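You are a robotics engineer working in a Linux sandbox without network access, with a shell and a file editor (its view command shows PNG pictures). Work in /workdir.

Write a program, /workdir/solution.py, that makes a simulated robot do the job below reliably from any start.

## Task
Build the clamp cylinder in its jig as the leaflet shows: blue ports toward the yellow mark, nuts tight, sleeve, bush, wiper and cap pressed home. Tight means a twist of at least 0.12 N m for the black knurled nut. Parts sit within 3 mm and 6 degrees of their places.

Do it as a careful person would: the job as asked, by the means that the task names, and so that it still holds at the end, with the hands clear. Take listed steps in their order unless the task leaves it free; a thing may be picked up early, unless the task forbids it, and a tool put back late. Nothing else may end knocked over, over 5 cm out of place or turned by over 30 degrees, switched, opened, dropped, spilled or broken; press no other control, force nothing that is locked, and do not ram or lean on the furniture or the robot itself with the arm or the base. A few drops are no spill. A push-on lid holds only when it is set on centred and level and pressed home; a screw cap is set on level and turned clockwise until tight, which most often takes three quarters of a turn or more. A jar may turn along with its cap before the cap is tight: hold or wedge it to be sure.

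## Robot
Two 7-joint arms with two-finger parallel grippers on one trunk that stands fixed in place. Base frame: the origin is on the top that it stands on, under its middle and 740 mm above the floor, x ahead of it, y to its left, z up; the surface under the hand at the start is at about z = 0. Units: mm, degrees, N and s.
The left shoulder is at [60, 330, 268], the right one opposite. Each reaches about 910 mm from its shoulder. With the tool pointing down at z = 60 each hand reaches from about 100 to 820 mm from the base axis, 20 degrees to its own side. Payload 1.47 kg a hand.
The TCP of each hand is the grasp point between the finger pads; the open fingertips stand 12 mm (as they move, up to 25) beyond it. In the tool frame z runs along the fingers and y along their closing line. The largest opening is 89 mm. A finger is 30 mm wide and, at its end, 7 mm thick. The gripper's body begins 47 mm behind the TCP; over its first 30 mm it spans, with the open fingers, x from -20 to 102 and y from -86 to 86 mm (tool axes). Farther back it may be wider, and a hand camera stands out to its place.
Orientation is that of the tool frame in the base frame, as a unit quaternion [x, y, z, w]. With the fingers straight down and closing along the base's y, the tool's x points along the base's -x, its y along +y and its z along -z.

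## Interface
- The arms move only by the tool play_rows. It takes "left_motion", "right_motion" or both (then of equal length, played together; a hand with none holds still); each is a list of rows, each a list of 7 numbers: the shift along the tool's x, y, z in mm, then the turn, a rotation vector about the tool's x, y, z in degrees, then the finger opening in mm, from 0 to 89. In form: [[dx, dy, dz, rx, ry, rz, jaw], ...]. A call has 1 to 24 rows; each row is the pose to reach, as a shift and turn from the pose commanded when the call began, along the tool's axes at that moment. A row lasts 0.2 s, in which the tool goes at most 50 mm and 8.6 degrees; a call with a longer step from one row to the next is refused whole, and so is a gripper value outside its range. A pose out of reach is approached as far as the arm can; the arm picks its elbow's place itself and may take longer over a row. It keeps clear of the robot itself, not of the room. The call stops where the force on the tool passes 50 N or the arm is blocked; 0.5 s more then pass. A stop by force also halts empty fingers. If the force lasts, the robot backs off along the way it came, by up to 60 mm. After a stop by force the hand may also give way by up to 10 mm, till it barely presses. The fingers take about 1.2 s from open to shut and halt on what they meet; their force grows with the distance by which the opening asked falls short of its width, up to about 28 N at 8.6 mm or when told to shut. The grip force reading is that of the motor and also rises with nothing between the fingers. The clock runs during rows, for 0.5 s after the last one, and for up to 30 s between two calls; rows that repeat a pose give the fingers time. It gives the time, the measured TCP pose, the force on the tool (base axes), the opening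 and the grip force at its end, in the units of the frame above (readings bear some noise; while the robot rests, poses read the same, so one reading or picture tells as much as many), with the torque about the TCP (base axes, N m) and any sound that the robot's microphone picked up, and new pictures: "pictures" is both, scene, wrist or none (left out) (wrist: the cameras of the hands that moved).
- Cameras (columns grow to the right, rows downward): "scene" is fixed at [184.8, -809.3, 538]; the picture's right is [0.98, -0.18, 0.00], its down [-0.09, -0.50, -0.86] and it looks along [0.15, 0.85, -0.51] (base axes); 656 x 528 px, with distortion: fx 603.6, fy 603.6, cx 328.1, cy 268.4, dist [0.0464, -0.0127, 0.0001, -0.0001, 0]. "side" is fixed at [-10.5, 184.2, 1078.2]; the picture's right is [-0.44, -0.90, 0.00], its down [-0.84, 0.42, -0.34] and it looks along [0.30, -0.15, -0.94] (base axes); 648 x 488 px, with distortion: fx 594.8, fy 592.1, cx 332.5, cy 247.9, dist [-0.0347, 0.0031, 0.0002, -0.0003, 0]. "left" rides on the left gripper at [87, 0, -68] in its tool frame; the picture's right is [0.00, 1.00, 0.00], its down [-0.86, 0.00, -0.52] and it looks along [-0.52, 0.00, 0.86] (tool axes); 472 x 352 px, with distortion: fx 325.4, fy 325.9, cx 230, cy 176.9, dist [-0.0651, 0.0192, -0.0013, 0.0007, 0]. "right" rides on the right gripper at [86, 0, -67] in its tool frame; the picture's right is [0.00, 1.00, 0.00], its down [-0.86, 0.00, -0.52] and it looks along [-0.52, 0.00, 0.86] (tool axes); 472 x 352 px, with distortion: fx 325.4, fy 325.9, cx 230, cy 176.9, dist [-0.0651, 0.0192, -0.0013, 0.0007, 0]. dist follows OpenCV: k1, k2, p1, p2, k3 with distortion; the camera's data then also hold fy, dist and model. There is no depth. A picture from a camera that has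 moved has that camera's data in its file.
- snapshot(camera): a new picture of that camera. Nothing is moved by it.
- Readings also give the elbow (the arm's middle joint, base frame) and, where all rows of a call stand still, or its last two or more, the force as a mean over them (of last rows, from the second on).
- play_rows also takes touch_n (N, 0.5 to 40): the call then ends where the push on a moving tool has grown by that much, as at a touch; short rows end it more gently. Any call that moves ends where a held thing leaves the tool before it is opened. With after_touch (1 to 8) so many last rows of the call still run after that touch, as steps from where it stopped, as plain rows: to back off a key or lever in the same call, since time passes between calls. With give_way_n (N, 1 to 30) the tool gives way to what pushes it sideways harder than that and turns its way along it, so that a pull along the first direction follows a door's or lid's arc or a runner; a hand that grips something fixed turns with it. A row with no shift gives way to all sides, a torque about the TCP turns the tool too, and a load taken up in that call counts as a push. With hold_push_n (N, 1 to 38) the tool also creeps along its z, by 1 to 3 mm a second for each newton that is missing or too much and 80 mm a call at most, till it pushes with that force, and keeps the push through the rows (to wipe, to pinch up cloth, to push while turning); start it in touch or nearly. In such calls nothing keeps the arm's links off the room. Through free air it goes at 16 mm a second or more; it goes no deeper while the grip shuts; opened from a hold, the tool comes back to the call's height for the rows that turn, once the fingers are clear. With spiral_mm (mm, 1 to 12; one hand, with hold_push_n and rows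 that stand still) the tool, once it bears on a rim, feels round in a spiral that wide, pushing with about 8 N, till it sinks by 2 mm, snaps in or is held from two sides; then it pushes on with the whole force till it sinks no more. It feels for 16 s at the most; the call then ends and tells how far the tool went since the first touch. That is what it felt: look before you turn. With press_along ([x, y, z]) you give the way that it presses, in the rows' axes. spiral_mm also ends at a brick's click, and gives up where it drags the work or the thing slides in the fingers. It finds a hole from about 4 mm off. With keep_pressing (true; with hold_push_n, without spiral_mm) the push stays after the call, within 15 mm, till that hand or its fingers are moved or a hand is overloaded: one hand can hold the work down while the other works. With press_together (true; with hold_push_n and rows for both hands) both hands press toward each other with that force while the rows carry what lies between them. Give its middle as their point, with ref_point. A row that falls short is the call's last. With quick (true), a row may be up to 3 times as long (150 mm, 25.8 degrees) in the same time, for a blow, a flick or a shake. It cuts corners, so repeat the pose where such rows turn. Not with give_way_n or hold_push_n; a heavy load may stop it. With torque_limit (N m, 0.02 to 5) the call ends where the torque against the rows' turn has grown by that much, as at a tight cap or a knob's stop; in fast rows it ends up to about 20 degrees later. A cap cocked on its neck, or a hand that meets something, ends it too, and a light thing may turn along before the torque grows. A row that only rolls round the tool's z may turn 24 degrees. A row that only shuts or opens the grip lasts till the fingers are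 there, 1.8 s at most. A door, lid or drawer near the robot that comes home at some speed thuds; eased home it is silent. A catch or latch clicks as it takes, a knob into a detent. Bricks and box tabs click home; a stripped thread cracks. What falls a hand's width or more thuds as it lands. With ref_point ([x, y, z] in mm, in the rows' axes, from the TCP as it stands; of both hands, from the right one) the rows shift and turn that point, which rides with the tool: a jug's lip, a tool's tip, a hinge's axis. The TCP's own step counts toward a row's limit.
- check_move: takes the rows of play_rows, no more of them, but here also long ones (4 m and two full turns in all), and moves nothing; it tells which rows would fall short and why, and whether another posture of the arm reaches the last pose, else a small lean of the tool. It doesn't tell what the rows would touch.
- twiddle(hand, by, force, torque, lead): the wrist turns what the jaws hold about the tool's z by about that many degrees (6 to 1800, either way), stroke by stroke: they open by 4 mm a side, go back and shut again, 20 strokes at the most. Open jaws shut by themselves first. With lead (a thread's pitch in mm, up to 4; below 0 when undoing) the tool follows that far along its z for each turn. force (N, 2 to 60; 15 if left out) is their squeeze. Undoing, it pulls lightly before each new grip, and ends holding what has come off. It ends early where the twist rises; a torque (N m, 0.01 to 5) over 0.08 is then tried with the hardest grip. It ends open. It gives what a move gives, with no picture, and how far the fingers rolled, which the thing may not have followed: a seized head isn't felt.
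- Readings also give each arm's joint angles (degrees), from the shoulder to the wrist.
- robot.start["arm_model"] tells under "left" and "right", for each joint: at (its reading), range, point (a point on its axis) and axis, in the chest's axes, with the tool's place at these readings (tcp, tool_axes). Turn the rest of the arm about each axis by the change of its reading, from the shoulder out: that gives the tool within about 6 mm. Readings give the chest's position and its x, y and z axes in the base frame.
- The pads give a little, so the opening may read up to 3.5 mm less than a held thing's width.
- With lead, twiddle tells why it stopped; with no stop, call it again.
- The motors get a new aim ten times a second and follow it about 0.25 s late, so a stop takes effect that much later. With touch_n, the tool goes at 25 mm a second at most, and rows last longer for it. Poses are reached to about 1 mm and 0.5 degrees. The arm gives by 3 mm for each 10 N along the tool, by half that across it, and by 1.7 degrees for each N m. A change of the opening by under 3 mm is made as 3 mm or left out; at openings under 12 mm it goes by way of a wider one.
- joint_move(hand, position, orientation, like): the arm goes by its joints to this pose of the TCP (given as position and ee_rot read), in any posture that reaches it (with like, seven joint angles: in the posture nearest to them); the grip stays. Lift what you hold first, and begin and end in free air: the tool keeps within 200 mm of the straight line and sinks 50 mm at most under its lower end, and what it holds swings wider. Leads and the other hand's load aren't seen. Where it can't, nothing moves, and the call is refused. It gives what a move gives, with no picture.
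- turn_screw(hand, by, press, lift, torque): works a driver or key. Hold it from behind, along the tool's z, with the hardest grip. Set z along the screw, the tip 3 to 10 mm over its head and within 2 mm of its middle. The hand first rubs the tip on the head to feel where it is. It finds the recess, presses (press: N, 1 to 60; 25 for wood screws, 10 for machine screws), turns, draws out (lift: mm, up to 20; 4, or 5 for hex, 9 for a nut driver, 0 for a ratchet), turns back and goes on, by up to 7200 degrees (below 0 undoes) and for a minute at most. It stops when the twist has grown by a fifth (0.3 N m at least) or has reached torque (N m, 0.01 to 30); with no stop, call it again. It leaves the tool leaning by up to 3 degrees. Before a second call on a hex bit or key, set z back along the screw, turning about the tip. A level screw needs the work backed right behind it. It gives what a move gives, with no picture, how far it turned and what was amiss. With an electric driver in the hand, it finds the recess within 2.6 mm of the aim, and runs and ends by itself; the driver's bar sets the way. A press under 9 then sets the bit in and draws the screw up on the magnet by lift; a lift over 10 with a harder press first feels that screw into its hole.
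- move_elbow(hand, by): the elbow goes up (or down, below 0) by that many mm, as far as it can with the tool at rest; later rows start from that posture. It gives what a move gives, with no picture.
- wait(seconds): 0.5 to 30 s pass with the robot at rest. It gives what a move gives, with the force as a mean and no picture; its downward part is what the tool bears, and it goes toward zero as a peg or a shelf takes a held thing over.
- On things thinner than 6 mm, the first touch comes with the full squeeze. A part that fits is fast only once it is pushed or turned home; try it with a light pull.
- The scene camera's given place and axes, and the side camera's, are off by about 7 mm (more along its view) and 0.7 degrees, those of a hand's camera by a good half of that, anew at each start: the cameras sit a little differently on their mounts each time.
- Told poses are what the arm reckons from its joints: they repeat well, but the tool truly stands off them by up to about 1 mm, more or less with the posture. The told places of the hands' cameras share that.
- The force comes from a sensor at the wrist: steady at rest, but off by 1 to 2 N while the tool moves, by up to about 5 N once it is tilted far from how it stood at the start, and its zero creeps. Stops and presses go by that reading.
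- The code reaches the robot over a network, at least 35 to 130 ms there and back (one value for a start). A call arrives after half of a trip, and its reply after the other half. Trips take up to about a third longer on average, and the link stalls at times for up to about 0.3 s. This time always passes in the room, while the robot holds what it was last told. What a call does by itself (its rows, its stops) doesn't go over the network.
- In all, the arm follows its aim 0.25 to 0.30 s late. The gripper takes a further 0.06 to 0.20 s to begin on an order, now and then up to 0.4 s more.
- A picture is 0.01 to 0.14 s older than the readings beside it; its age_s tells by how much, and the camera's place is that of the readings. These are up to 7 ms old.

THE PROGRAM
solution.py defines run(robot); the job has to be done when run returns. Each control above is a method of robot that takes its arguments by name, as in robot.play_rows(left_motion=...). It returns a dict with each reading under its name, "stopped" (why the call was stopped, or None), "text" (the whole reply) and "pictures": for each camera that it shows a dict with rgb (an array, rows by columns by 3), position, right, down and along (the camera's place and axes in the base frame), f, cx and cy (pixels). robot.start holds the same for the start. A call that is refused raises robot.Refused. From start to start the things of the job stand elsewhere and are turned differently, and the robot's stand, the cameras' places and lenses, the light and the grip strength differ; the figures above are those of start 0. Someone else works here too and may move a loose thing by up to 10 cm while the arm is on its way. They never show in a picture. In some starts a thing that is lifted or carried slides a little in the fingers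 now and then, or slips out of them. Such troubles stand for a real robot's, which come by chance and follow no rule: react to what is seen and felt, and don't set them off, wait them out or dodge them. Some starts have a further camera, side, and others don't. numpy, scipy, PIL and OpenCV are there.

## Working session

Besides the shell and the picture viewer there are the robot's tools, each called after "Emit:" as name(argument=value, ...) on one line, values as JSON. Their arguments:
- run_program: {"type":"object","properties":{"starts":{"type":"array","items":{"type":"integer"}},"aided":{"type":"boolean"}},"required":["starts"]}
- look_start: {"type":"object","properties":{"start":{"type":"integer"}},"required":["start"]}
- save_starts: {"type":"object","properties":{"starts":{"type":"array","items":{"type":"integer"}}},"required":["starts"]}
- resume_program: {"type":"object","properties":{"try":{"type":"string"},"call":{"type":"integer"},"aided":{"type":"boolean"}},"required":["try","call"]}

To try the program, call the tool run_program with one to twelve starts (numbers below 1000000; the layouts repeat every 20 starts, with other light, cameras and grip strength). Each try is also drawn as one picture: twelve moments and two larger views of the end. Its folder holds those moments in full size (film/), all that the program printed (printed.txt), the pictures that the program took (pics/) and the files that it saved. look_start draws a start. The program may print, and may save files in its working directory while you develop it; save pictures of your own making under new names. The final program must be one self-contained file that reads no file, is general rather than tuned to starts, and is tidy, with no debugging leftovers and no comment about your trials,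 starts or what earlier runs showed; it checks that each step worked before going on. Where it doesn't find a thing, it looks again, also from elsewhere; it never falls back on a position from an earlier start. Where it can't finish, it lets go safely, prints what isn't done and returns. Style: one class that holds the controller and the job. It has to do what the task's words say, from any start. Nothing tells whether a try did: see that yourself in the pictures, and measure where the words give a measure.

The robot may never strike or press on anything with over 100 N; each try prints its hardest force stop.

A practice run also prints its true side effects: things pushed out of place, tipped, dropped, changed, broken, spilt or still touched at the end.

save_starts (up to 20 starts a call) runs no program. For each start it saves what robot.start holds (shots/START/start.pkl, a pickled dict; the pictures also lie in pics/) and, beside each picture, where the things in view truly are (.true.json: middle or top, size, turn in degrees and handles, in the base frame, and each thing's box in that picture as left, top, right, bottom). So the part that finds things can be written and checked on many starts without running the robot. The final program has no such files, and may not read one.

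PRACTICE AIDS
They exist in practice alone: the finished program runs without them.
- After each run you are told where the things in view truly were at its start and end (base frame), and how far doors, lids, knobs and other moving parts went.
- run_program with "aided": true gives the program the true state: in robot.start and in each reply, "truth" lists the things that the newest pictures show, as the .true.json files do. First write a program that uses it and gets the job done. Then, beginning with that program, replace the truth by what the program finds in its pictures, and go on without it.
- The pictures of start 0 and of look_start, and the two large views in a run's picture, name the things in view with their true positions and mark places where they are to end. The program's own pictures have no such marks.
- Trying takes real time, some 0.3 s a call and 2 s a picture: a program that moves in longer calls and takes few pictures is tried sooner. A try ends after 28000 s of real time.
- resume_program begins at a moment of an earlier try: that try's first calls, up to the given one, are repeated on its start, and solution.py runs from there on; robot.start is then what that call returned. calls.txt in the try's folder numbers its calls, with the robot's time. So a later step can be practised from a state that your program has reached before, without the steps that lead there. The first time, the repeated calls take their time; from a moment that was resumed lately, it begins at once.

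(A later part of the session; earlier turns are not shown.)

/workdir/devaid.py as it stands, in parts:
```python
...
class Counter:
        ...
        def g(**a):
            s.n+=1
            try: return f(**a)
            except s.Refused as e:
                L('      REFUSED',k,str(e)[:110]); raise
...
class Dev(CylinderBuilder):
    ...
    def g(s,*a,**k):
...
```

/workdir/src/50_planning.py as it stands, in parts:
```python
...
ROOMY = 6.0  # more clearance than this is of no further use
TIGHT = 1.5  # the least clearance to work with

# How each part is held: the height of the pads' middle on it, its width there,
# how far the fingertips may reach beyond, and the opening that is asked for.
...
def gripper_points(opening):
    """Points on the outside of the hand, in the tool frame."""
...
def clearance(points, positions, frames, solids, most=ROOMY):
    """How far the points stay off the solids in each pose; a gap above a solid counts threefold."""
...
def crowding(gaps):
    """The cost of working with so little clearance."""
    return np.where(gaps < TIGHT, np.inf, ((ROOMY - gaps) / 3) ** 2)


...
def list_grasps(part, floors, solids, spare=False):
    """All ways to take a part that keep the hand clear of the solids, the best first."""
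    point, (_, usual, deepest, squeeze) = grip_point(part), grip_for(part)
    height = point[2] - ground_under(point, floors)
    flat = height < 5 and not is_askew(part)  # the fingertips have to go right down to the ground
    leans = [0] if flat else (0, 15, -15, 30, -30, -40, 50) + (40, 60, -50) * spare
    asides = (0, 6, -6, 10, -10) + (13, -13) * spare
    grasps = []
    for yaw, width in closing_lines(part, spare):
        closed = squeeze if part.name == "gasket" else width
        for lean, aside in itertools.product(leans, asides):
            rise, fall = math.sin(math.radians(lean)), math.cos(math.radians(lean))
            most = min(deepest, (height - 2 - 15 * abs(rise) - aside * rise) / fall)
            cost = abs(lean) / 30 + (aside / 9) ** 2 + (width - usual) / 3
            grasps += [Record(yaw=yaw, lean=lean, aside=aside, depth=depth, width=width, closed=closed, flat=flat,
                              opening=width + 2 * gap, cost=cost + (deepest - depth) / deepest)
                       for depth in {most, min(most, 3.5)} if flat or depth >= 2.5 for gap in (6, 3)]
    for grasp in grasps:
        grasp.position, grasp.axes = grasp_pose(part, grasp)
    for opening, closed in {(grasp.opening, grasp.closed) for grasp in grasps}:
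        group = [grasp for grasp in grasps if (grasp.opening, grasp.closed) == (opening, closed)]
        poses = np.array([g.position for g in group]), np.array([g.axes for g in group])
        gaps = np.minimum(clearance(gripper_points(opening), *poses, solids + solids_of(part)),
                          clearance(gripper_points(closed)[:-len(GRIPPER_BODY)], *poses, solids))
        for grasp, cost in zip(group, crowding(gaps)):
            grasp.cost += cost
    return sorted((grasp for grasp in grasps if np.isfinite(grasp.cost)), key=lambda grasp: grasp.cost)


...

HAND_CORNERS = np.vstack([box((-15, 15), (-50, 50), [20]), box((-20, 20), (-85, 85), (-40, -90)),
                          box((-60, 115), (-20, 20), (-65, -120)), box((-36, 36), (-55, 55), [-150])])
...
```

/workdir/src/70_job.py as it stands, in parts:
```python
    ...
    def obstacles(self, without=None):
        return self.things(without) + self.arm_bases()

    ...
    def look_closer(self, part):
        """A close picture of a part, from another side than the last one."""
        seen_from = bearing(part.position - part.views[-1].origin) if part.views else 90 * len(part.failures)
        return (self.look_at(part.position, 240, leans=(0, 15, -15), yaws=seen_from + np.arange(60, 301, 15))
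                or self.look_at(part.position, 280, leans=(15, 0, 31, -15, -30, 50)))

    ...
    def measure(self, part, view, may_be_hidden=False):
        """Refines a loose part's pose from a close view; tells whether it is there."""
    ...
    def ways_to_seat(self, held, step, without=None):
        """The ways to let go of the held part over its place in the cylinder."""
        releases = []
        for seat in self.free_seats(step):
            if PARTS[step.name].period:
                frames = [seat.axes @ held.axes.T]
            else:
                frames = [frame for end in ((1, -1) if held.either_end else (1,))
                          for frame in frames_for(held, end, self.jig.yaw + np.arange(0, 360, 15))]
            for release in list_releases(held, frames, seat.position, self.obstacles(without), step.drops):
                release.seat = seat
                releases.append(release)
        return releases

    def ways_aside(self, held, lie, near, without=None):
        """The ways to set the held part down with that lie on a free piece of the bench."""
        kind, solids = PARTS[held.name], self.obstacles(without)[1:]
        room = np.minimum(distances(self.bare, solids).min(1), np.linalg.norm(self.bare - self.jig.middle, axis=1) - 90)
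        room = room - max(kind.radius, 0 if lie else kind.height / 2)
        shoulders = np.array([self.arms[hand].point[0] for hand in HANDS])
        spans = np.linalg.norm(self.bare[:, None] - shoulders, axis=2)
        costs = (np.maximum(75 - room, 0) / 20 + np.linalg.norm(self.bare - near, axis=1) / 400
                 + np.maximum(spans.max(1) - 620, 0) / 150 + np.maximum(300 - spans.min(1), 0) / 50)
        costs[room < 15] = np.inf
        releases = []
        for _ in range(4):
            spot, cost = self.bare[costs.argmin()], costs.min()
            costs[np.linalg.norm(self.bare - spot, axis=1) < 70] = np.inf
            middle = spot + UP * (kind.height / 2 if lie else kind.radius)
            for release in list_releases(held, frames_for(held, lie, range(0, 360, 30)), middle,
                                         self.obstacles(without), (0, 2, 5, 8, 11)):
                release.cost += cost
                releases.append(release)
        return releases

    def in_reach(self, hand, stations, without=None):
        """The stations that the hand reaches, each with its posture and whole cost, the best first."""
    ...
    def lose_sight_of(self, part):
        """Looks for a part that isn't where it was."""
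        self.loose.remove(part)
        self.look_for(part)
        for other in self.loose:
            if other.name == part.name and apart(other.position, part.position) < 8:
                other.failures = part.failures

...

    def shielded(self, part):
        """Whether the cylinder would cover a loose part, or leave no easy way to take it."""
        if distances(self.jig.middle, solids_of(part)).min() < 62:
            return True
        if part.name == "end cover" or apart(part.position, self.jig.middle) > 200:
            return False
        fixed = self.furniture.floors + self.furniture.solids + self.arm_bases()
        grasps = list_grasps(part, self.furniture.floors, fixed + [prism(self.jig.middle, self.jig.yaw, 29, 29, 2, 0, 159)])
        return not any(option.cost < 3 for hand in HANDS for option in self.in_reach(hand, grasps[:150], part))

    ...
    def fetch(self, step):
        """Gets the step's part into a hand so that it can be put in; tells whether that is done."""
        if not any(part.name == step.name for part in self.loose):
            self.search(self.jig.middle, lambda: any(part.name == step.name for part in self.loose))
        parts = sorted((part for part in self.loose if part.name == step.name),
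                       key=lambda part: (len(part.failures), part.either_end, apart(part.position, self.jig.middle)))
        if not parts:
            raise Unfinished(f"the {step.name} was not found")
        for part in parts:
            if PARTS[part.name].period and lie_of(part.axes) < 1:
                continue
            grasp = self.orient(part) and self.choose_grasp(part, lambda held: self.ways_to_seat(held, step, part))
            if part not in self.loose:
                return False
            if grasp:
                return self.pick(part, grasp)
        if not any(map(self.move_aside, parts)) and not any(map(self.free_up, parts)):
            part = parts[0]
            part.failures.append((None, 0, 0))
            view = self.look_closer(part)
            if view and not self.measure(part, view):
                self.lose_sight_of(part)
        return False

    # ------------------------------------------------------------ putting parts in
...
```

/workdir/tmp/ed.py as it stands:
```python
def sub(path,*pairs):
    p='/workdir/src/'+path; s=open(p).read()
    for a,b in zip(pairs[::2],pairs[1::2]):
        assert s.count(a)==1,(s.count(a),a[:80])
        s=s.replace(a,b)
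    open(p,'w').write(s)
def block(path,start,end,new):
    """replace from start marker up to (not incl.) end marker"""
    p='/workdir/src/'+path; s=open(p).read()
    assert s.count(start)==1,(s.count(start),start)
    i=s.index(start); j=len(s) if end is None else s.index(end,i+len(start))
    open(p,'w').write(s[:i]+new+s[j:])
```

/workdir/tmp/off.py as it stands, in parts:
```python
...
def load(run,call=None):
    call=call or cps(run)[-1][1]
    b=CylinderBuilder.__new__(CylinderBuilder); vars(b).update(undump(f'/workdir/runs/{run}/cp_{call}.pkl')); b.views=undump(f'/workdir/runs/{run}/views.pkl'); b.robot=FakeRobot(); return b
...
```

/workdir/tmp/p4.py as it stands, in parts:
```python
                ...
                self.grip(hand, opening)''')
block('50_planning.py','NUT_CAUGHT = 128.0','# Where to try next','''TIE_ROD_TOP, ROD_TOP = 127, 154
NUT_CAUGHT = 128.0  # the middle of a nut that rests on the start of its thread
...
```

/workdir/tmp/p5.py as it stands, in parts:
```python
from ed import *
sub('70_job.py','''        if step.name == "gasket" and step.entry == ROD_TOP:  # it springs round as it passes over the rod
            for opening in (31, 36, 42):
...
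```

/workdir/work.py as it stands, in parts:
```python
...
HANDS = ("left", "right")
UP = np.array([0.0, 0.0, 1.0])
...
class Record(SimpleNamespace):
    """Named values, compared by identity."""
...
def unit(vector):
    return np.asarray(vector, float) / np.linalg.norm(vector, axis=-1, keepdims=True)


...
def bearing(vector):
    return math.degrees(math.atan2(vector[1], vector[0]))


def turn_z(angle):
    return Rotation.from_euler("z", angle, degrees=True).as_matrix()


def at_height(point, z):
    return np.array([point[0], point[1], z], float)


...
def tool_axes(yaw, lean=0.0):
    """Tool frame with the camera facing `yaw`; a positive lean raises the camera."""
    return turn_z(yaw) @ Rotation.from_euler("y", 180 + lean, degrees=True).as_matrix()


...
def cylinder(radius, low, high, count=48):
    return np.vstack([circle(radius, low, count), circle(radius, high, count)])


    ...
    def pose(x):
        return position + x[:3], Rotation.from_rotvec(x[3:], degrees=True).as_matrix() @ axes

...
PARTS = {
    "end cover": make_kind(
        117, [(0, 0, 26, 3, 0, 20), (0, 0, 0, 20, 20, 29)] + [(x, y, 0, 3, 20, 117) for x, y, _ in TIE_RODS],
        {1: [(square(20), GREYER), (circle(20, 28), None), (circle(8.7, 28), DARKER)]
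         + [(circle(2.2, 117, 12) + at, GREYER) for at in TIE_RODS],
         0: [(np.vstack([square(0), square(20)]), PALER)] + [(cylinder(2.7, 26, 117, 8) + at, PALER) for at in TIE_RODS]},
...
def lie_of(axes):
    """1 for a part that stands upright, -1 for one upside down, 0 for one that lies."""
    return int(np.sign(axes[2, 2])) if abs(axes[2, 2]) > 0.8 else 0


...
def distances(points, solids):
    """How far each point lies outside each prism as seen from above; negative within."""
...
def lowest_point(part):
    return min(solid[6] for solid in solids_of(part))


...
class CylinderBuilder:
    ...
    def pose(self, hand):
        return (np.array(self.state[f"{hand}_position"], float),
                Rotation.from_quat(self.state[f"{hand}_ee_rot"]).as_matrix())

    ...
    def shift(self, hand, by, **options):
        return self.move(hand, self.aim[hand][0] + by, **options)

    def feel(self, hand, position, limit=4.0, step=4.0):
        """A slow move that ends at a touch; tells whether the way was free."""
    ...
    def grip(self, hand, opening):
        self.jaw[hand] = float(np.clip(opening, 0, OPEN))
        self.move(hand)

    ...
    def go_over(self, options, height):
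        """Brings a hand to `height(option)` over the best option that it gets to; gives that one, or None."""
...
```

```bash
cd /workdir; cat src/45_parts.py
```

```text
# ---------------------------------------------------------------- what the things look like
#
# A kind of thing has its origin in its middle and its z along its axis, upward as it is built in.
#   solids:   upright prisms (x, y, half width, rounding, low, high) that hold it
#   outlines: (convex corners, contrast) that it shows upright (1), lying (0) and upside down (-1)
#   patterns: (colour, height, area, weight) layers that it shows from above, for each way to lie
#   side:     the height of its middle while it lies, and how far its top then dips

def annulus(inner, outer):
    return lambda x, y: (np.hypot(x, y) >= inner) & (np.hypot(x, y) <= outer)


def border(half_x, half_y, inner, outer, x0=0.0):
    """The band between two distances from a rectangle's edge; negative ones lie inside it."""
    def area(x, y):
        out = np.maximum(np.abs(x - x0) - half_x, np.abs(y) - half_y)
        return (out >= inner) & (out <= outer)
    return area


def at_tie_rods(x, y):
    return np.hypot(np.abs(x) - 22, np.abs(y) - 22) < 3


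def square(z, half=29.0, chamfer=3.0):
    return np.vstack([box((-half, half), (chamfer - half, half - chamfer), [z]),
                      box((chamfer - half, half - chamfer), (-half, half), [z])])


def make_kind(height, solids, outlines, patterns, count=1, period=0, side=None, is_ring=False):
    radius = max(half + rounding for _, _, half, rounding, _, _ in solids)
    outlines = {lie: [(corners - UP * height / 2, contrast) for corners, contrast in shapes]
                for lie, shapes in outlines.items()}
    return Record(height=height, radius=radius, solids=solids, outlines=outlines, patterns=patterns,
                  count=count, period=period, side=side or (radius, 0), is_ring=is_ring)


def ring_kind(colour, contrast, radius, bore, profile, count=1):
    height = profile[-1][1]
    pattern = [(colour, height + 6, annulus(bore + 0.5, radius - 0.5), 1),
               (colour, height + 6, annulus(radius + 3, radius + 7), -1),
               (colour, height + 6, annulus(0, max(bore - 3, 2)), -0.4)]
    body = [(turned(*profile), contrast)]
    return make_kind(height, [(0, 0, 0, radius, 0, height)], {1: body, 0: body}, {"upright": pattern}, count,
                     is_ring=True)


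def plug_kind(colour, contrast, profile, bore, count=1, stands_on_head=False):
    radius, height = max(r for r, _ in profile), profile[-1][1]
    pattern = [(colour, 0.7 * height, annulus(bore, radius), 1),
               (colour, 0.7 * height, annulus(radius + 6, radius + 10), -1)]
    body = [(turned(*profile), contrast)]
    outlines = {1: body + [(circle(bore, height), DARKER)] * bool(bore), 0: body}
    if stands_on_head:
        outlines[-1] = body + [(circle(bore, 0), DARKER)]
    return make_kind(height, [(0, 0, 0, radius, 0, height)], outlines, {"either": pattern}, count)


def slab_pattern(z, half_x, half_y, x0=0.0):
    return [("grey", z, border(half_x, half_y, -99, -1, x0), 0.9), ("grey", z, border(half_x, half_y, 8, 16, x0), -0.8)]


TIE_RODS = np.array([[22.0, 22, 0], [-22, -22, 0], [22, -22, 0], [-22, 22, 0]])
PARTS = {
    "end cover": make_kind(
        117, [(0, 0, 26, 3, 0, 20), (0, 0, 0, 20, 20, 29)] + [(x, y, 0, 3, 20, 117) for x, y, _ in TIE_RODS],
        {1: [(square(20), GREYER), (circle(20, 28), None), (circle(8.7, 28), DARKER)]
         + [(circle(2.2, 117, 12) + at, GREYER) for at in TIE_RODS],
         0: [(np.vstack([square(0), square(20)]), PALER)] + [(cylinder(2.7, 26, 117, 8) + at, PALER) for at in TIE_RODS]},
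        {"upright": [("grey", 20, border(29, 29, -8, -2), 0.5), ("grey", 28, annulus(10, 19), 0.5),
                     ("grey", 20, border(29, 29, 4, 10), -0.8), ("shadow", 27, at_tie_rods, -0.5)],
         "fallen": slab_pattern(45, 10, 29, -48) + [("grey", 49, lambda x, y: border(40, 1.5, -9, 0, 15)(x, abs(y) - 22), 0.4)]},
        period=90, side=(27, 2.5)),
    "rod cover": make_kind(
        27, [(0, 0, 26, 3, 0, 27)],
        {1: [(square(27), GREYER), (circle(9.2, 27), DARKER)] + [(circle(3.7, 27, 16) + at, DARKER) for at in TIE_RODS],
         0: [(np.vstack([square(9), square(27)]), GREYER)],
         -1: [(square(9), GREYER), (circle(6.7, 0), DARKER)] + [(circle(3.7, 9, 16) + at, DARKER) for at in TIE_RODS]},
        {"upright": [("grey", 27, border(29, 29, -16, -2), 0.8), ("grey", 27, border(29, 29, 4, 10), -0.8),
                     ("shadow", 27, at_tie_rods, 0.4)],
         "fallen": slab_pattern(45, 9, 29, 4.5)}, period=90),
    "barrel": make_kind(
        56, [(0, 0, 0, 23.5, 0, 56)],
        {1: [(circle(23.5, 56), GREYER), (circle(20.8, 56), DARKER)], 0: [(cylinder(23.5, 0, 56), GREYER)]},
        {"upright": [("grey", 56, annulus(20.5, 23.5), 1.2), ("grey", 56, annulus(27, 31), -0.6),
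                     ("grey", 56, annulus(0, 17), -0.6)],
         "fallen": slab_pattern(30, 28, 22)}),
    "blue seal": ring_kind("blue", (-0.7, 0, 0.7), 19.5, 10.5, [(19, 0), (19.4, 3), (19, 6)]),
    "white ring": ring_kind("white", (0, 0.3, 0.7), 19.5, 10.5, [(19.4, 6)]),
    "gasket": ring_kind("dark", DARKER, 26, 20.5, [(25.8, 0), (26, 2), (25.8, 4)], count=2),
    "piston plate": ring_kind("dark", DARKER, 19, 6.5, [(18.6, 0), (18.6, 6)]),
    "wiper": ring_kind("green", (-0.6, 1, -0.4), 11.5, 6, [(9, 0), (11.4, 4.5), (11.4, 6.5), (10, 8)]),
    "piston rod": make_kind(
        127, [(0, 0, 0, 19.5, 12, 17), (0, 0, 0, 10, 0, 29), (0, 0, 0, 6, 29, 127)],
        {1: [(circle(18.8, 17), GREYER), (circle(4.2, 127), GREYER)],
         0: [(cylinder(19, 12, 17), PALER), (cylinder(5, 116, 127), PALER), (cylinder(6, 30, 114), PALER),
             (cylinder(8, 0, 8), PALER)]},
        {"upright": [("grey", 17, annulus(12, 18.5), 0.7), ("grey", 127, annulus(0, 4), 0.5),
                     ("grey", 17, annulus(23, 28), -0.7), ("grey", 127, annulus(11, 16), -0.3)],
         "lying": [("grey", 17, border(50, 3, -9, 0, 10), 0.8), ("grey", 17, border(3, 14, -9, 0, -47), 0.4),
                   ("grey", 17, border(56, 6, 4, 10, 7), -0.8)]}, side=(13, 7)),
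    "bush": plug_kind("bronze", (0.8, -0.8, -0.2), [(9, 0), (13, 12), (13, 23)], 6.5, stands_on_head=True),
    "cap": plug_kind("red", (0.5, -1, 0.3), [(7.8, 0), (7.8, 17), (6.8, 18)], 0),
    "sleeve": plug_kind("brass", (0.1, 0.2, -1), [(9.7, 0), (10.1, 1), (10.1, 13), (9.7, 14)], 6.8),
    "nut": plug_kind("dark", DARKER, [(7.2, 0), (7.8, 0.7), (7.8, 19.3), (7.2, 20)], 0, count=4),
}

EITHER_END = ("nut", "sleeve", "barrel")  # both ends look alike

# The trays: half sizes, the socket (x, y, radius), and the bars and pegs (x, y, half x, half y, top).
BAR_TOP = 26.0
TRAYS = (((85, 135), (42.5, 95, 8.5),
          [(x, y, 6, half, BAR_TOP) for x, y, half in
           ((-42.5, 95, 22), (-42.5, 5, 28), (42.5, 5, 28), (-42.5, -87, 22), (42.5, -87, 22))]),
         ((105, 65), (-25, 30, 10),
          [(25, 30, 6, 15, BAR_TOP)] + [(x, -30, 2.5, 2.5, 30) for x in (-75, -25, 25, 75)]))
LEAFLET = np.vstack([box((-6, 150), (-228, 228), [0]), box((115, 150), (-228, 228), [280])])


# ---------------------------------------------------------------- solids

def prism(middle, yaw, half_x, half_y, rounding, low, high):
    """An upright solid over a rounded rectangle, as a row of numbers."""
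    return [middle[0], middle[1], yaw, half_x, half_y, rounding, low, high]


def loose_part(name, position, axes):
    """A part outside the cylinder. `views` gathers the pictures of one that may rest in any way."""
    return Record(name=name, position=position, axes=axes, either_end=name in EITHER_END, oriented=False,
                  at_start=False, views=[], failures=[])


def lie_of(axes):
    """1 for a part that stands upright, -1 for one upside down, 0 for one that lies."""
    return int(np.sign(axes[2, 2])) if abs(axes[2, 2]) > 0.8 else 0


def is_askew(part):
    """Whether a ring leans on something."""
    return PARTS[part.name].is_ring and abs(part.axes[2, 2]) < 0.99


def solids_of(part):
    """The prisms that hold a part as it lies."""
    kind, found = PARTS[part.name], []
    for x, y, half, rounding, low, high in kind.solids:
        ends = part.position + (np.array([[x, y, low], [x, y, high]]) - UP * kind.height / 2) @ part.axes.T
        rise = (half + rounding) * np.linalg.norm(part.axes[:2, 2])
        heights = ends[:, 2].min() - rise, ends[:, 2].max() + rise
        if lie_of(part.axes) or kind.is_ring:
            found.append(prism(ends.mean(0), bearing(part.axes[:, 0]), half, half, rounding, *heights))
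        else:
            found.append(prism(ends.mean(0), bearing(part.axes[:, 2]), apart(*ends) / 2, half + rounding, 0, *heights))
    return found


def distances(points, solids):
    """How far each point lies outside each prism as seen from above; negative within."""
    x, y, yaw, half_x, half_y, rounding = np.array(solids, np.float32).reshape(-1, 8).T[:6]
    cos, sin = np.cos(np.radians(yaw)), np.sin(np.radians(yaw))
    dx, dy = points[..., :1].astype(np.float32) - x, points[..., 1:2].astype(np.float32) - y
    out_x, out_y = np.abs(dx * cos + dy * sin) - half_x, np.abs(dy * cos - dx * sin) - half_y
    return (np.hypot(np.maximum(out_x, 0), np.maximum(out_y, 0)) + np.minimum(np.maximum(out_x, out_y), 0)
            - rounding)


def ground_under(points, floors):
    return np.max((distances(points, floors) < 0) * np.array(floors)[:, 7], axis=-1)


def hide(views, corners):
    """Marks what a convex body covers in the views as of no further use."""
    for view in views:
        if np.any((corners - view.origin) @ view.axes[2] > 20):
            cv2.fillConvexPoly(view.blocked, cv2.convexHull(project(view, corners).round().astype(np.int32)), 255)


def hide_solids(views, solids, margin=2.0):
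    for x, y, yaw, half_x, half_y, rounding, low, high in solids:
        corners = box((-half_x, half_x), (-half_y, half_y), (low, high)) @ turn_z(yaw).T + [x, y, 0]
        hide(views, (corners[:, None] + circle(rounding + margin, 0, 16)).reshape(-1, 3))


def copies(views):
    """The same views, with masks of their own."""
    return [Record(**{**vars(view), "blocked": view.blocked.copy()}) for view in views]


# ---------------------------------------------------------------- finding things

class Plan:
    """Several views laid over one another, as seen from above at some height over the ground."""

    def __init__(self, views, low, high, cell, floors=None):
        self.views, self.cell = views, cell
        self.size = 4 * np.ceil((np.array(high) - low) / (4 * cell)).astype(int)
        self.points = box(*(start + cell * np.arange(n) for start, n in zip(low, self.size)), [0])
        self.points = self.points.reshape(*self.size, 3)
        self.shades, self.layers = {}, {}
        if floors:
            self.points[..., 2] = ground_under(self.points, floors)

    def layer(self, colour, z):
        """How much of a colour each cell shows at that height; 0 where no view covers it."""
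        if (colour, z) not in self.layers:
            coarse = cv2.resize(self.points, None, fx=0.25, fy=0.25) + UP * z
            total = np.zeros((*self.size, 2), np.float32)
            for k, view in enumerate(self.views):
                pixels = project(view, coarse)
                rows, columns = np.nonzero(in_picture(view, pixels, 0))
                if len(rows) == 0:
                    continue
                if (colour, k) not in self.shades:
                    self.shades[colour, k] = likeness(cv2.GaussianBlur(view.image, (3, 3), 0.6), colour)
                cells = np.s_[rows.min():rows.max() + 1, columns.min():columns.max() + 1]
                weight = (unit(view.origin - coarse[cells])[..., 2] ** 3 * 300 / (view.origin[2] - z)) ** 2
                pixels, weight = (cv2.resize(a.astype(np.float32), None, fx=4, fy=4) for a in (pixels[cells], weight))
                free = (view.blocked == 0).astype(np.float32)
                seen = cv2.remap(cv2.merge([self.shades[colour, k] * free, free]), pixels, None, cv2.INTER_LINEAR)
                total[tuple(slice(4 * c.start, 4 * c.stop) for c in cells)] += seen * weight[..., None]
            self.layers[colour, z] = total[..., 0] / np.maximum(total[..., 1], 1e-3)
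        return self.layers[colour, z]

    def scores(self, pattern, yaw, reach):
        """How well a pattern, which spreads that far, fits at each cell."""
        steps = self.cell * np.arange(-math.ceil(reach / self.cell), math.ceil(reach / self.cell) + 1)
        fine = (steps[:, None] + self.cell * np.array([-0.25, 0.25])).ravel()
        along = heading(yaw)
        x, y = along[0] * fine[:, None] + along[1] * fine, along[0] * fine - along[1] * fine[:, None]
        kernels = {}
        for colour, z, area, weight in pattern:
            kernel = area(x, y).reshape(len(steps), 2, len(steps), 2).mean((1, 3), np.float32)
            kernels[colour, z] = kernels.get((colour, z), 0) + kernel * weight / kernel.sum()
        return sum(cv2.filter2D(self.layer(*key), -1, kernel, borderType=cv2.BORDER_CONSTANT)
                   for key, kernel in kernels.items())

    def peaks(self, pattern, yaws, reach, count, least):
        """(score, point on the ground, yaw) of the places that fit a pattern best."""
        best, best_yaw = np.zeros((2, *self.size), np.float32)
        for yaw in yaws:
            scores = self.scores(pattern, yaw, reach)
            best_yaw[scores > best] = yaw
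            best = np.maximum(best, scores)
        found = []
        while len(found) < count and best.max() > least:
            row, column = np.unravel_index(best.argmax(), best.shape)
            found.append((best[row, column], self.points[row, column], float(best_yaw[row, column])))
            cv2.circle(best, (int(column), int(row)), round(0.6 * reach / self.cell), 0, -1)
        return found


def best_views(views, point, count=3):
    """The nearest views in which the point shows."""
    def shows(view):
        pixels = project(view, point + circle(8, 0, 6))
        return np.mean(in_picture(view, pixels, 6) & (sample(view.blocked, pixels) == 0)) > 0.6
    return sorted(filter(shows, views), key=lambda view: np.linalg.norm(view.origin - point))[:count]


def find_furniture(views, jig):
    """The fixed things: floors to lie on, solids to keep off, spots that look like parts, the leaflet."""
    plan = Plan(views, (-100, -900), (1000, 900), 7.0)
    floors = [prism((0, 0), 0, 5000, 5000, 0, 0, 0),
              prism(jig.middle - 7.5 * heading(jig.yaw), jig.yaw, 67.5, 70, 0, 0, JIG_TOP)]
    screws = box((-45, 45), (-55, 55), [0]) @ turn_z(jig.yaw).T + jig.middle
    spots = [prism(screw, 0, 0, 0, 5.5, JIG_TOP, JIG_TOP + 6) for screw in screws]
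    solids = spots + [prism(jig.middle + turn_z(jig.yaw + 90 * quarter) @ [34.8, side, 0], jig.yaw + 90 * quarter,
                            5.2, 6.6, 0, JIG_TOP, 22) for quarter in range(4) for side in (-18.1, 18.1)]
    for (half_x, half_y), (x, y, radius), stands in TRAYS:
        pattern = [("grey", TRAY_TOP, border(half_x, half_y, -22, -2), 1),
                   ("grey", TRAY_TOP, border(half_x, half_y, 4, 22), -1)]
        for _, middle, yaw in plan.peaks(pattern, range(0, 180, 5), math.hypot(half_x, half_y) + 30, 1, 0.65):
            edge = [(box((-half_x, half_x), (-half_y, half_y), [TRAY_TOP]), GREYER)]
            tray = fit(views, edge, middle, turn_z(yaw), (5, 5, 0, 0, 0, 3), (9, 4, 2))
            socket = [(circle(radius, TRAY_TOP) + [x, y, 0], DARKER)]
            axes = max((tray.axes, turn_z(180) @ tray.axes), key=lambda axes: fit(
                views, socket, tray.position, axes, (1, 1, 0, 0, 0, 0), (3,)).match)
            floors.append(prism(tray.position, bearing(axes[:, 0]), half_x, half_y, 0, 0, TRAY_TOP))
            spots.append(prism(tray.position + axes @ [x, y, 0], 0, 0, 0, radius, TRAY_TOP, TRAY_TOP))
            solids += [prism(tray.position + axes @ [*stand[:2], 0], bearing(axes[:, 0]), *stand[2:4], 0,
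                             TRAY_TOP, stand[4]) for stand in stands]
    pattern = [("wood", 0, border(8, 205, -99, 0, -14), 0.4), ("grey", 0, border(10, 205, -99, 0, 14), 0.6),
               ("wood", 0, border(10, 205, -99, 0, 14), -0.6),
               ("wood", 0, lambda x, y: (np.abs(x - 14) < 10) & (np.abs(np.abs(y) - 240) < 25), 0.2)]
    leaflets = []
    for _, foot, yaw in plan.peaks(pattern, jig.yaw + np.arange(-45, 46, 3), 270, 1, 0.6):
        leaflets.append(LEAFLET @ turn_z(yaw).T + foot)
        solids += [prism(foot + (front + 137) / 2 * heading(yaw), yaw, (137 - front) / 2, 216, 0, 0, 2 * front + 44)
                   for front in range(-6, 120, 15)]
    label = prism(jig.middle - 59.5 * heading(jig.yaw), jig.yaw, 11, 35, 0, JIG_TOP, JIG_TOP)
    return Record(floors=floors, solids=solids, spots=spots, leaflets=leaflets, label=label)


def lying(yaw, dip=0.0):
    """The axes of a part that lies with its top toward yaw, that much below the level."""
    return turn_z(yaw) @ Rotation.from_euler("y", 90 + dip, degrees=True).as_matrix()


def outlines_of(name, lie):
    return PARTS[name].outlines.get(lie, PARTS[name].outlines[0])


def is_faint(name, lie):
    """Whether the part shows as thin, shiny rods, whose edges are hard to make out."""
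    return outlines_of(name, lie)[0][1] == PALER


def fit_part(views, name, position, axes, spread, reaches=(5, 3, 2)):
    lie = lie_of(axes)
    found = fit(views, outlines_of(name, lie), position, axes, spread, reaches,
                tolerance=1.7 if is_faint(name, lie) else 0.9)
    found.name = name
    return found


def ways_to_rest(name, way, yaw, ground, has_fallen):
    """(height of the middle, axes, freedom to turn, doubt) of the ways in which a part can rest on the ground."""
    kind, ways = PARTS[name], []
    if way in ("upright", "either"):
        levels = [ground] * has_fallen + [BAR_TOP] if kind.is_ring and ground == TRAY_TOP else [ground]
        ends = [np.eye(3)] + [FLIP] * (has_fallen and -1 in kind.outlines)
        ways += [(level + kind.height / 2, turn_z(yaw) @ end, (0, 0, 6 * bool(kind.period)), 0.03 * k)
                 for k, level in enumerate(levels) for end in ends]
    if way == "either":
        ways += [(ground + kind.radius, lying(turn), (4, 4, 25), 0.05)
                 for turn in range(0, 360 if name == "bush" else 180, 45)]
    elif way != "upright":
        props = (0, 7, 14) if has_fallen and name != "piston rod" else (0,)
        ways += [(ground + kind.side[0] + prop * kind.height / 120, lying(yaw, kind.side[1] - prop),
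                  (3, 3, 5) if has_fallen else (1, 1, 5), prop / 200) for prop in props]
    if kind.is_ring and has_fallen:
        ways += [(ground + kind.height / 2 + kind.radius * math.sin(math.radians(tilt)), lying(turn, tilt - 90),
                  (8, 8, 0), 0.12) for tilt in (20, 45) for turn in range(0, 360, 60)]
    return ways


def settle(views, name, way, middle, yaw, floors, has_fallen):
    """The part that best explains the views, from the ways in which it can rest about that point."""
    views = best_views(views, middle)
    if not views:
        return None
    ray, fits = middle - views[0].origin, []
    for z, axes, turns, doubt in ways_to_rest(name, way, yaw, float(ground_under(middle, floors)), has_fallen):
        guess = middle + ray * (z - middle[2]) / ray[2] if has_fallen else at_height(middle, z)
        loose = len(views) > 1 or turns[0] == 8
        for height in (4, 0.5) if loose else (0.7,):
            found = fit_part(views, name, guess, axes, (3, 3, height, *turns), (8, 4, 2) if has_fallen else (5, 3, 2))
            if lowest_point(found) > ground_under(found.position + circle(PARTS[name].radius, 0, 8), floors).min() - 3:
                break
        found.doubt = doubt
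        fits.append(found)
    return max(fits, key=lambda found: found.match - found.doubt)


def lowest_point(part):
    return min(solid[6] for solid in solids_of(part))


def pattern_height(pattern):
    return max(pattern, key=lambda layer: layer[3])[1]


def find_parts(views, wanted, furniture, known, low=(-60, -900), high=(950, 900), has_fallen=False):
    """Looks for so many parts of each name, leaving out what the known solids cover."""
    views = copies(views)
    hide_solids(views, furniture.spots + known)
    for leaflet in furniture.leaflets:
        hide(views, leaflet)
    plan = Plan(views, low, high, 2.0, furniture.floors)
    parts, missing = [], dict(wanted)
    # The holes of the other parts look like nuts, so the nuts come last.
    for names in ([name for name in wanted if name != "nut"], [name for name in wanted if name == "nut"]):
        candidates = []
        for name in filter(wanted.get, names):
            kind = PARTS[name]
            for way, pattern in kind.patterns.items():
                if way == "fallen" and not has_fallen:
                    continue
                lies = way in ("lying", "fallen")
                yaws = range(0, 360 if lies else kind.period or 1, 6)
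                reach = max(kind.height / 2 * lies, 1.4 * kind.radius) + 13
                for score, foot, yaw in plan.peaks(pattern, yaws, reach, wanted[name] + 5, 0.15 if has_fallen else 0.3):
                    middle = foot + UP * (kind.side[0] if lies else pattern_height(pattern) if kind.is_ring
                                          else kind.height / 2)
                    found = settle(views, name, way, middle, yaw, furniture.floors, has_fallen)
                    if found:
                        on_label = name == "sleeve" and distances(foot, [furniture.label])[0] < 3
                        part = loose_part(name, found.position, found.axes)
                        part.match, part.quality = found.match, found.match + 0.5 * score - 0.27 * on_label
                        candidates.append(part)
        for part in sorted(candidates, key=lambda part: -part.quality):
            taken = [solid for other in parts for solid in solids_of(other)]
            if part.quality > 0.7 and missing[part.name] and np.all(distances(part.position, taken) > 2):
                parts.append(part)
                missing[part.name] -= 1
                hide_solids(views, solids_of(part))
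        plan.layers.clear()
    return parts


def laid_down(part, floors):
    """The pose in which a part rests on its ground, nearest to the one given."""
    kind, lie = PARTS[part.name], lie_of(part.axes)
    ground = float(ground_under(part.position, floors))
    if not lie:
        axis = lying(bearing(part.axes[:, 2]), kind.side[1])[:, 2]
        height = ground + kind.side[0]
    else:
        on_bar = kind.is_ring and part.position[2] - kind.height / 2 > (TRAY_TOP + BAR_TOP) / 2
        axis, height = lie * UP, (BAR_TOP if on_bar else ground) + kind.height / 2
    return at_height(part.position, height), Rotation.align_vectors(axis, part.axes[:, 2])[0].as_matrix() @ part.axes


def refit(views, part, floors):
    """A known part's pose from close views. One that lies flat keeps to its ground."""
    if is_askew(part):
        return fit_part(views, part.name, part.position, part.axes, (3, 3, 1, 2, 2, 2), (8, 4, 2))
    position, axes = laid_down(part, floors)
    turns = (0, 0, 5 * bool(PARTS[part.name].period)) if lie_of(axes) else (3, 3, 10)
    if part.position[2] > position[2] + 4:
        return fit_part(views, part.name, part.position, axes if lie_of(axes) else part.axes, (3, 3, 3, *turns), (8, 4, 2))
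    return fit_part(views, part.name, position, axes, (3, 3, 0.7, *turns), (8, 4, 2))


def shows_in_place(view, part):
    """Whether a part that was fitted in the cylinder is really there. Much of its outline is hidden."""
    if part.name != "gasket":
        return part.match > 0.25
    front = bearing(view.origin - part.position) + np.arange(-24, 25, 8)
    wall = np.array([part.position + 25.5 * heading(azimuth) + UP for azimuth in front])
    is_dark = likeness(sample(view.image, project(view, wall)), "dark").mean() > 0.7
    return part.match > 0.45 or (is_dark and part.position[2] < 60)  # the barrel's bore is dark by itself


def marked_face(part, axes):
    """The middle and normal of the face with a cover's port, or with the cap's opening, given its axes."""
    kind = PARTS[part.name]
    if kind.period:
        height = 10 if part.name == "end cover" else 18
        return part.position + axes @ [kind.radius, 0, height - kind.height / 2], axes[:, 0]
    return part.position - axes[:, 2] * kind.height / 2, -axes[:, 2]


def shows_mark(views, part, axes):
    """Whether the part has its port or opening where these axes put it; None if no view shows that face."""
    middle, normal = marked_face(part, axes)
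    if part.name == "cap":
        colours = face_colours(views, middle, normal, 2.5, 0.55)
        side = face_colours(views, part.position + UP * 6, UP, 4, 0.3) if abs(normal[2]) < 0.8 else colours
        if colours is None or side is None:
            return None
        return bool(np.median(colours[:, 0]) < min(85, 0.6 * np.median(side[:, 0]) if side is not colours else 85))
    colours = face_colours(views, middle, normal, 5, 0.25)
    if colours is None:
        return None
    red, blue, _ = tones(colours)
    return bool(np.percentile(blue - red, 80) > -0.17)


def face_colours(views, middle, normal, radius, least):
    """The colours round a face's middle in the view that shows it largest, in pixels a mm, if one does."""
    across = unit(np.cross(normal, UP if abs(normal[2]) < 0.8 else heading(0)))
    steps = np.linspace(-radius, radius, 5)
    points = middle + box(steps, steps, [0]) @ np.array([across, np.cross(normal, across), normal])
    colours = None
    for view in views:
        pixels, ray = project(view, points), view.origin - middle
        size = view.focal[0] * (ray @ normal) / (ray @ ray)
        if size > least and np.all(in_picture(view, pixels) & (sample(view.blocked, pixels) == 0)):
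            least, colours = size, sample(view.image, pixels)
    return colours
```

```bash
cd /workdir/tmp; python3 - <<'E'
from ed import *
sub('50_planning.py','''    leans = [0] if flat else (0, 15, -15, 30, -30, -40, 50) + (40, 60, -50) * spare
''','''    leans = [0] if flat else LEANS + (40,) * spare
''','''TIGHT = 1.5  # the least clearance to work with
''','''TIGHT = 1.5  # the least clearance to work with
LEANS = (0, 15, -15, 30, -30, -40, 50)
''','''HAND_CORNERS = np.vstack(''','''def list_pushes(part, path, solids):
    """Ways to push a part that far along the bench with the edge of the shut fingers."""
    kind, ahead, fingers = PARTS[part.name], unit(path), gripper_points(0)
    hull = cylinder(kind.radius * (1.3 if kind.period else 1), -kind.height / 2, kind.height / 2, 12) @ part.axes.T
    shifts = np.linspace(0, 1, 8)[:, None] * path
    gaps = clearance(hull, part.position + shifts, np.array([np.eye(3)] * len(shifts)), solids[1:])
    if gaps.min() < min(gaps[0], 3) - 1:
        return []
    rolling = 0 if lie_of(part.axes) else 3 * np.linalg.norm(np.cross(ahead, part.axes[:, 2]))
    pushes = []
    for turn, lean in itertools.product((0, 180), LEANS):
        axes = tool_axes(bearing(path) + turn, lean)
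        points = fingers @ axes.T
        height = 2.5 - points[:, 2].min()
        lead = (points[points[:, 2] + height < part.position[2] + hull[:, 2].max() + 2] @ ahead).max()
        position = at_height(part.position, height) + ahead * ((hull @ ahead).min() - lead - 5)
        gap = clearance(fingers, position + shifts, np.array([axes] * len(shifts)), solids).min()
        pushes.append(Record(position=position, axes=axes, path=path, cost=crowding(gap) + abs(lean) / 30 + rolling))
    return [push for push in pushes if np.isfinite(push.cost)]


HAND_CORNERS = np.vstack(''')
block('70_job.py','''    def ways_aside(self''','''        releases = []
        for _ in range(4):''','''    def spot_costs(self, name, lie, near, without=None):
        """How ill each bare point of the bench suits a part: it wants room round it, and both hands near."""
        kind, solids = PARTS[name], self.obstacles(without)[1:]
        room = np.minimum(distances(self.bare, solids).min(1), np.linalg.norm(self.bare - self.jig.middle, axis=1) - 90)
        room = room - max(kind.radius, 0 if lie else kind.height / 2)
        shoulders = np.array([self.arms[hand].point[0] for hand in HANDS])
        spans = np.linalg.norm(self.bare[:, None] - shoulders, axis=2)
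        costs = (np.maximum(75 - room, 0) / 20 + np.linalg.norm(self.bare - near, axis=1) / 400
                 + np.maximum(spans.max(1) - 620, 0) / 150 + np.maximum(300 - spans.min(1), 0) / 50)
        return np.where(room < 15, np.inf, costs)

    def ways_to_drag(self, part):
        """The ways to push a part that lies on the bench itself to a better place nearby."""
        paths = self.bare - at_height(part.position, 0)
        costs = self.spot_costs(part.name, lie_of(part.axes), part.position, part)
        costs[(np.linalg.norm(paths, axis=1) > 170) | (np.linalg.norm(paths, axis=1) < 30)] = np.inf
        sectors, pushes = np.degrees(np.arctan2(paths[:, 1], paths[:, 0])) // 6, []
        for sector in np.unique(sectors[np.isfinite(costs)]) if lowest_point(part) < 5 else ():
            best = np.where(sectors == sector, costs, np.inf).argmin()
            for push in list_pushes(part, paths[best], self.obstacles(part)):
                push.cost += costs[best]
                pushes.append(push)
        return pushes

    def ways_aside(self, held, lie, near, without=None):
        """The ways to set the held part down with that lie on a free piece of the bench."""
        kind, costs = PARTS[held.name], self.spot_costs(held.name, lie, near, without)
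''')
sub('70_job.py','''            part = parts[0]
            part.failures.append((None, 0, 0))
            view = self.look_closer(part)
            if view and not self.measure(part, view):
                self.lose_sight_of(part)
        return False
''','''            parts[0].failures.append((None, 0, 0))
            if self.is_still_there(parts[0]):
                self.drag(parts[0])
        return False
''','''    def shielded(self, part):''','''    def is_still_there(self, part):
        """Takes another look at a loose part, and looks for it if it has gone."""
        view = self.look_closer(part)
        if view and not self.measure(part, view):
            self.lose_sight_of(part)
        return part in self.loose

    def drag(self, part):
        """Pushes a part that no grasp fits out into the open."""
        push = self.go_over(self.in_reach(hand, self.ways_to_drag(part), part), lambda _: 60)
        if push is None:
            return
        hand, ahead = push.hand, unit(push.path)
        self.grip(hand, 0)
        if self.feel(hand, push.position):
            self.feel(hand, push.position + push.path + 5 * ahead, 6.0)
            part.position = part.position + ahead * max((self.pose(hand)[0] - push.position) @ ahead - 5, 0)
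            self.shift(hand, -4 * ahead)
        self.shift(hand, UP * 40, step=10)
        self.is_still_there(part)

    def shielded(self, part):''','''        push = self.go_over(self.in_reach(hand, self.ways_to_drag(part), part), lambda _: 60)
''','''        pushes = self.ways_to_drag(part)
        push = self.go_over([push for hand in HANDS for push in self.in_reach(hand, pushes, part)], lambda _: 60)
''')
E
cd ..; python3 build.py; cd tmp; cat > t41.py <<'E'
from off import *
b=load('057_start58',586)
p=[p for p in b.loose if p.name=='nut'][0]
p0=p.position.copy(); a0=p.axes.copy()
rng=np.random.default_rng(0)
for k in range(3):
    p.position=p0+[*rng.normal(0,1.2,2),0]; p.axes=turn_z(rng.normal(0,2))@a0
    t=time.time(); G=b.ways_to_drag(p); t=time.time()-t
    print(p.position,len(G),round(t,1))
    for h in HANDS:
        o=b.in_reach(h,G,p); print('  ',h,len(o),[(g.path.round().tolist(),g.position.round().tolist(),g.axes[:,2].round(2).tolist(),round(float(g.cost),1)) for g in o[:3]])
E
python3 t41.py
```

```text
2236 lines
[798.67  78.     7.6 ] 23 0.5
   left 5 [([-104.0, 22.0, 0.0], [822.0, 73.0, 31.0], [0.49, -0.1, -0.87], 6.1), ([-104.0, 32.0, 0.0], [819.0, 72.0, 30.0], [0.73, -0.23, -0.64], 6.3), ([-104.0, 22.0, 0.0], [822.0, 73.0, 31.0], [0.49, -0.1, -0.87], 6.6)]
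   right 0 []
[798.64  77.51   7.6 ] 21 0.5
   left 5 [([-109.0, 22.0, 0.0], [821.0, 73.0, 31.0], [0.49, -0.1, -0.87], 6.4), ([-104.0, 32.0, 0.0], [819.0, 71.0, 30.0], [0.73, -0.23, -0.64], 6.7), ([-109.0, 22.0, 0.0], [821.0, 73.0, 31.0], [0.49, -0.1, -0.87], 6.9)]
   right 0 []
[800.08  79.29   7.6 ] 29 0.6
   left 8 [([-105.0, 31.0, 0.0], [820.0, 73.0, 30.0], [0.74, -0.21, -0.64], 5.6), ([-105.0, 31.0, 0.0], [823.0, 73.0, 31.0], [0.48, -0.14, -0.87], 5.8), ([-105.0, 21.0, 0.0], [823.0, 75.0, 31.0], [0.49, -0.1, -0.87], 5.9)]
   right 0 []
```

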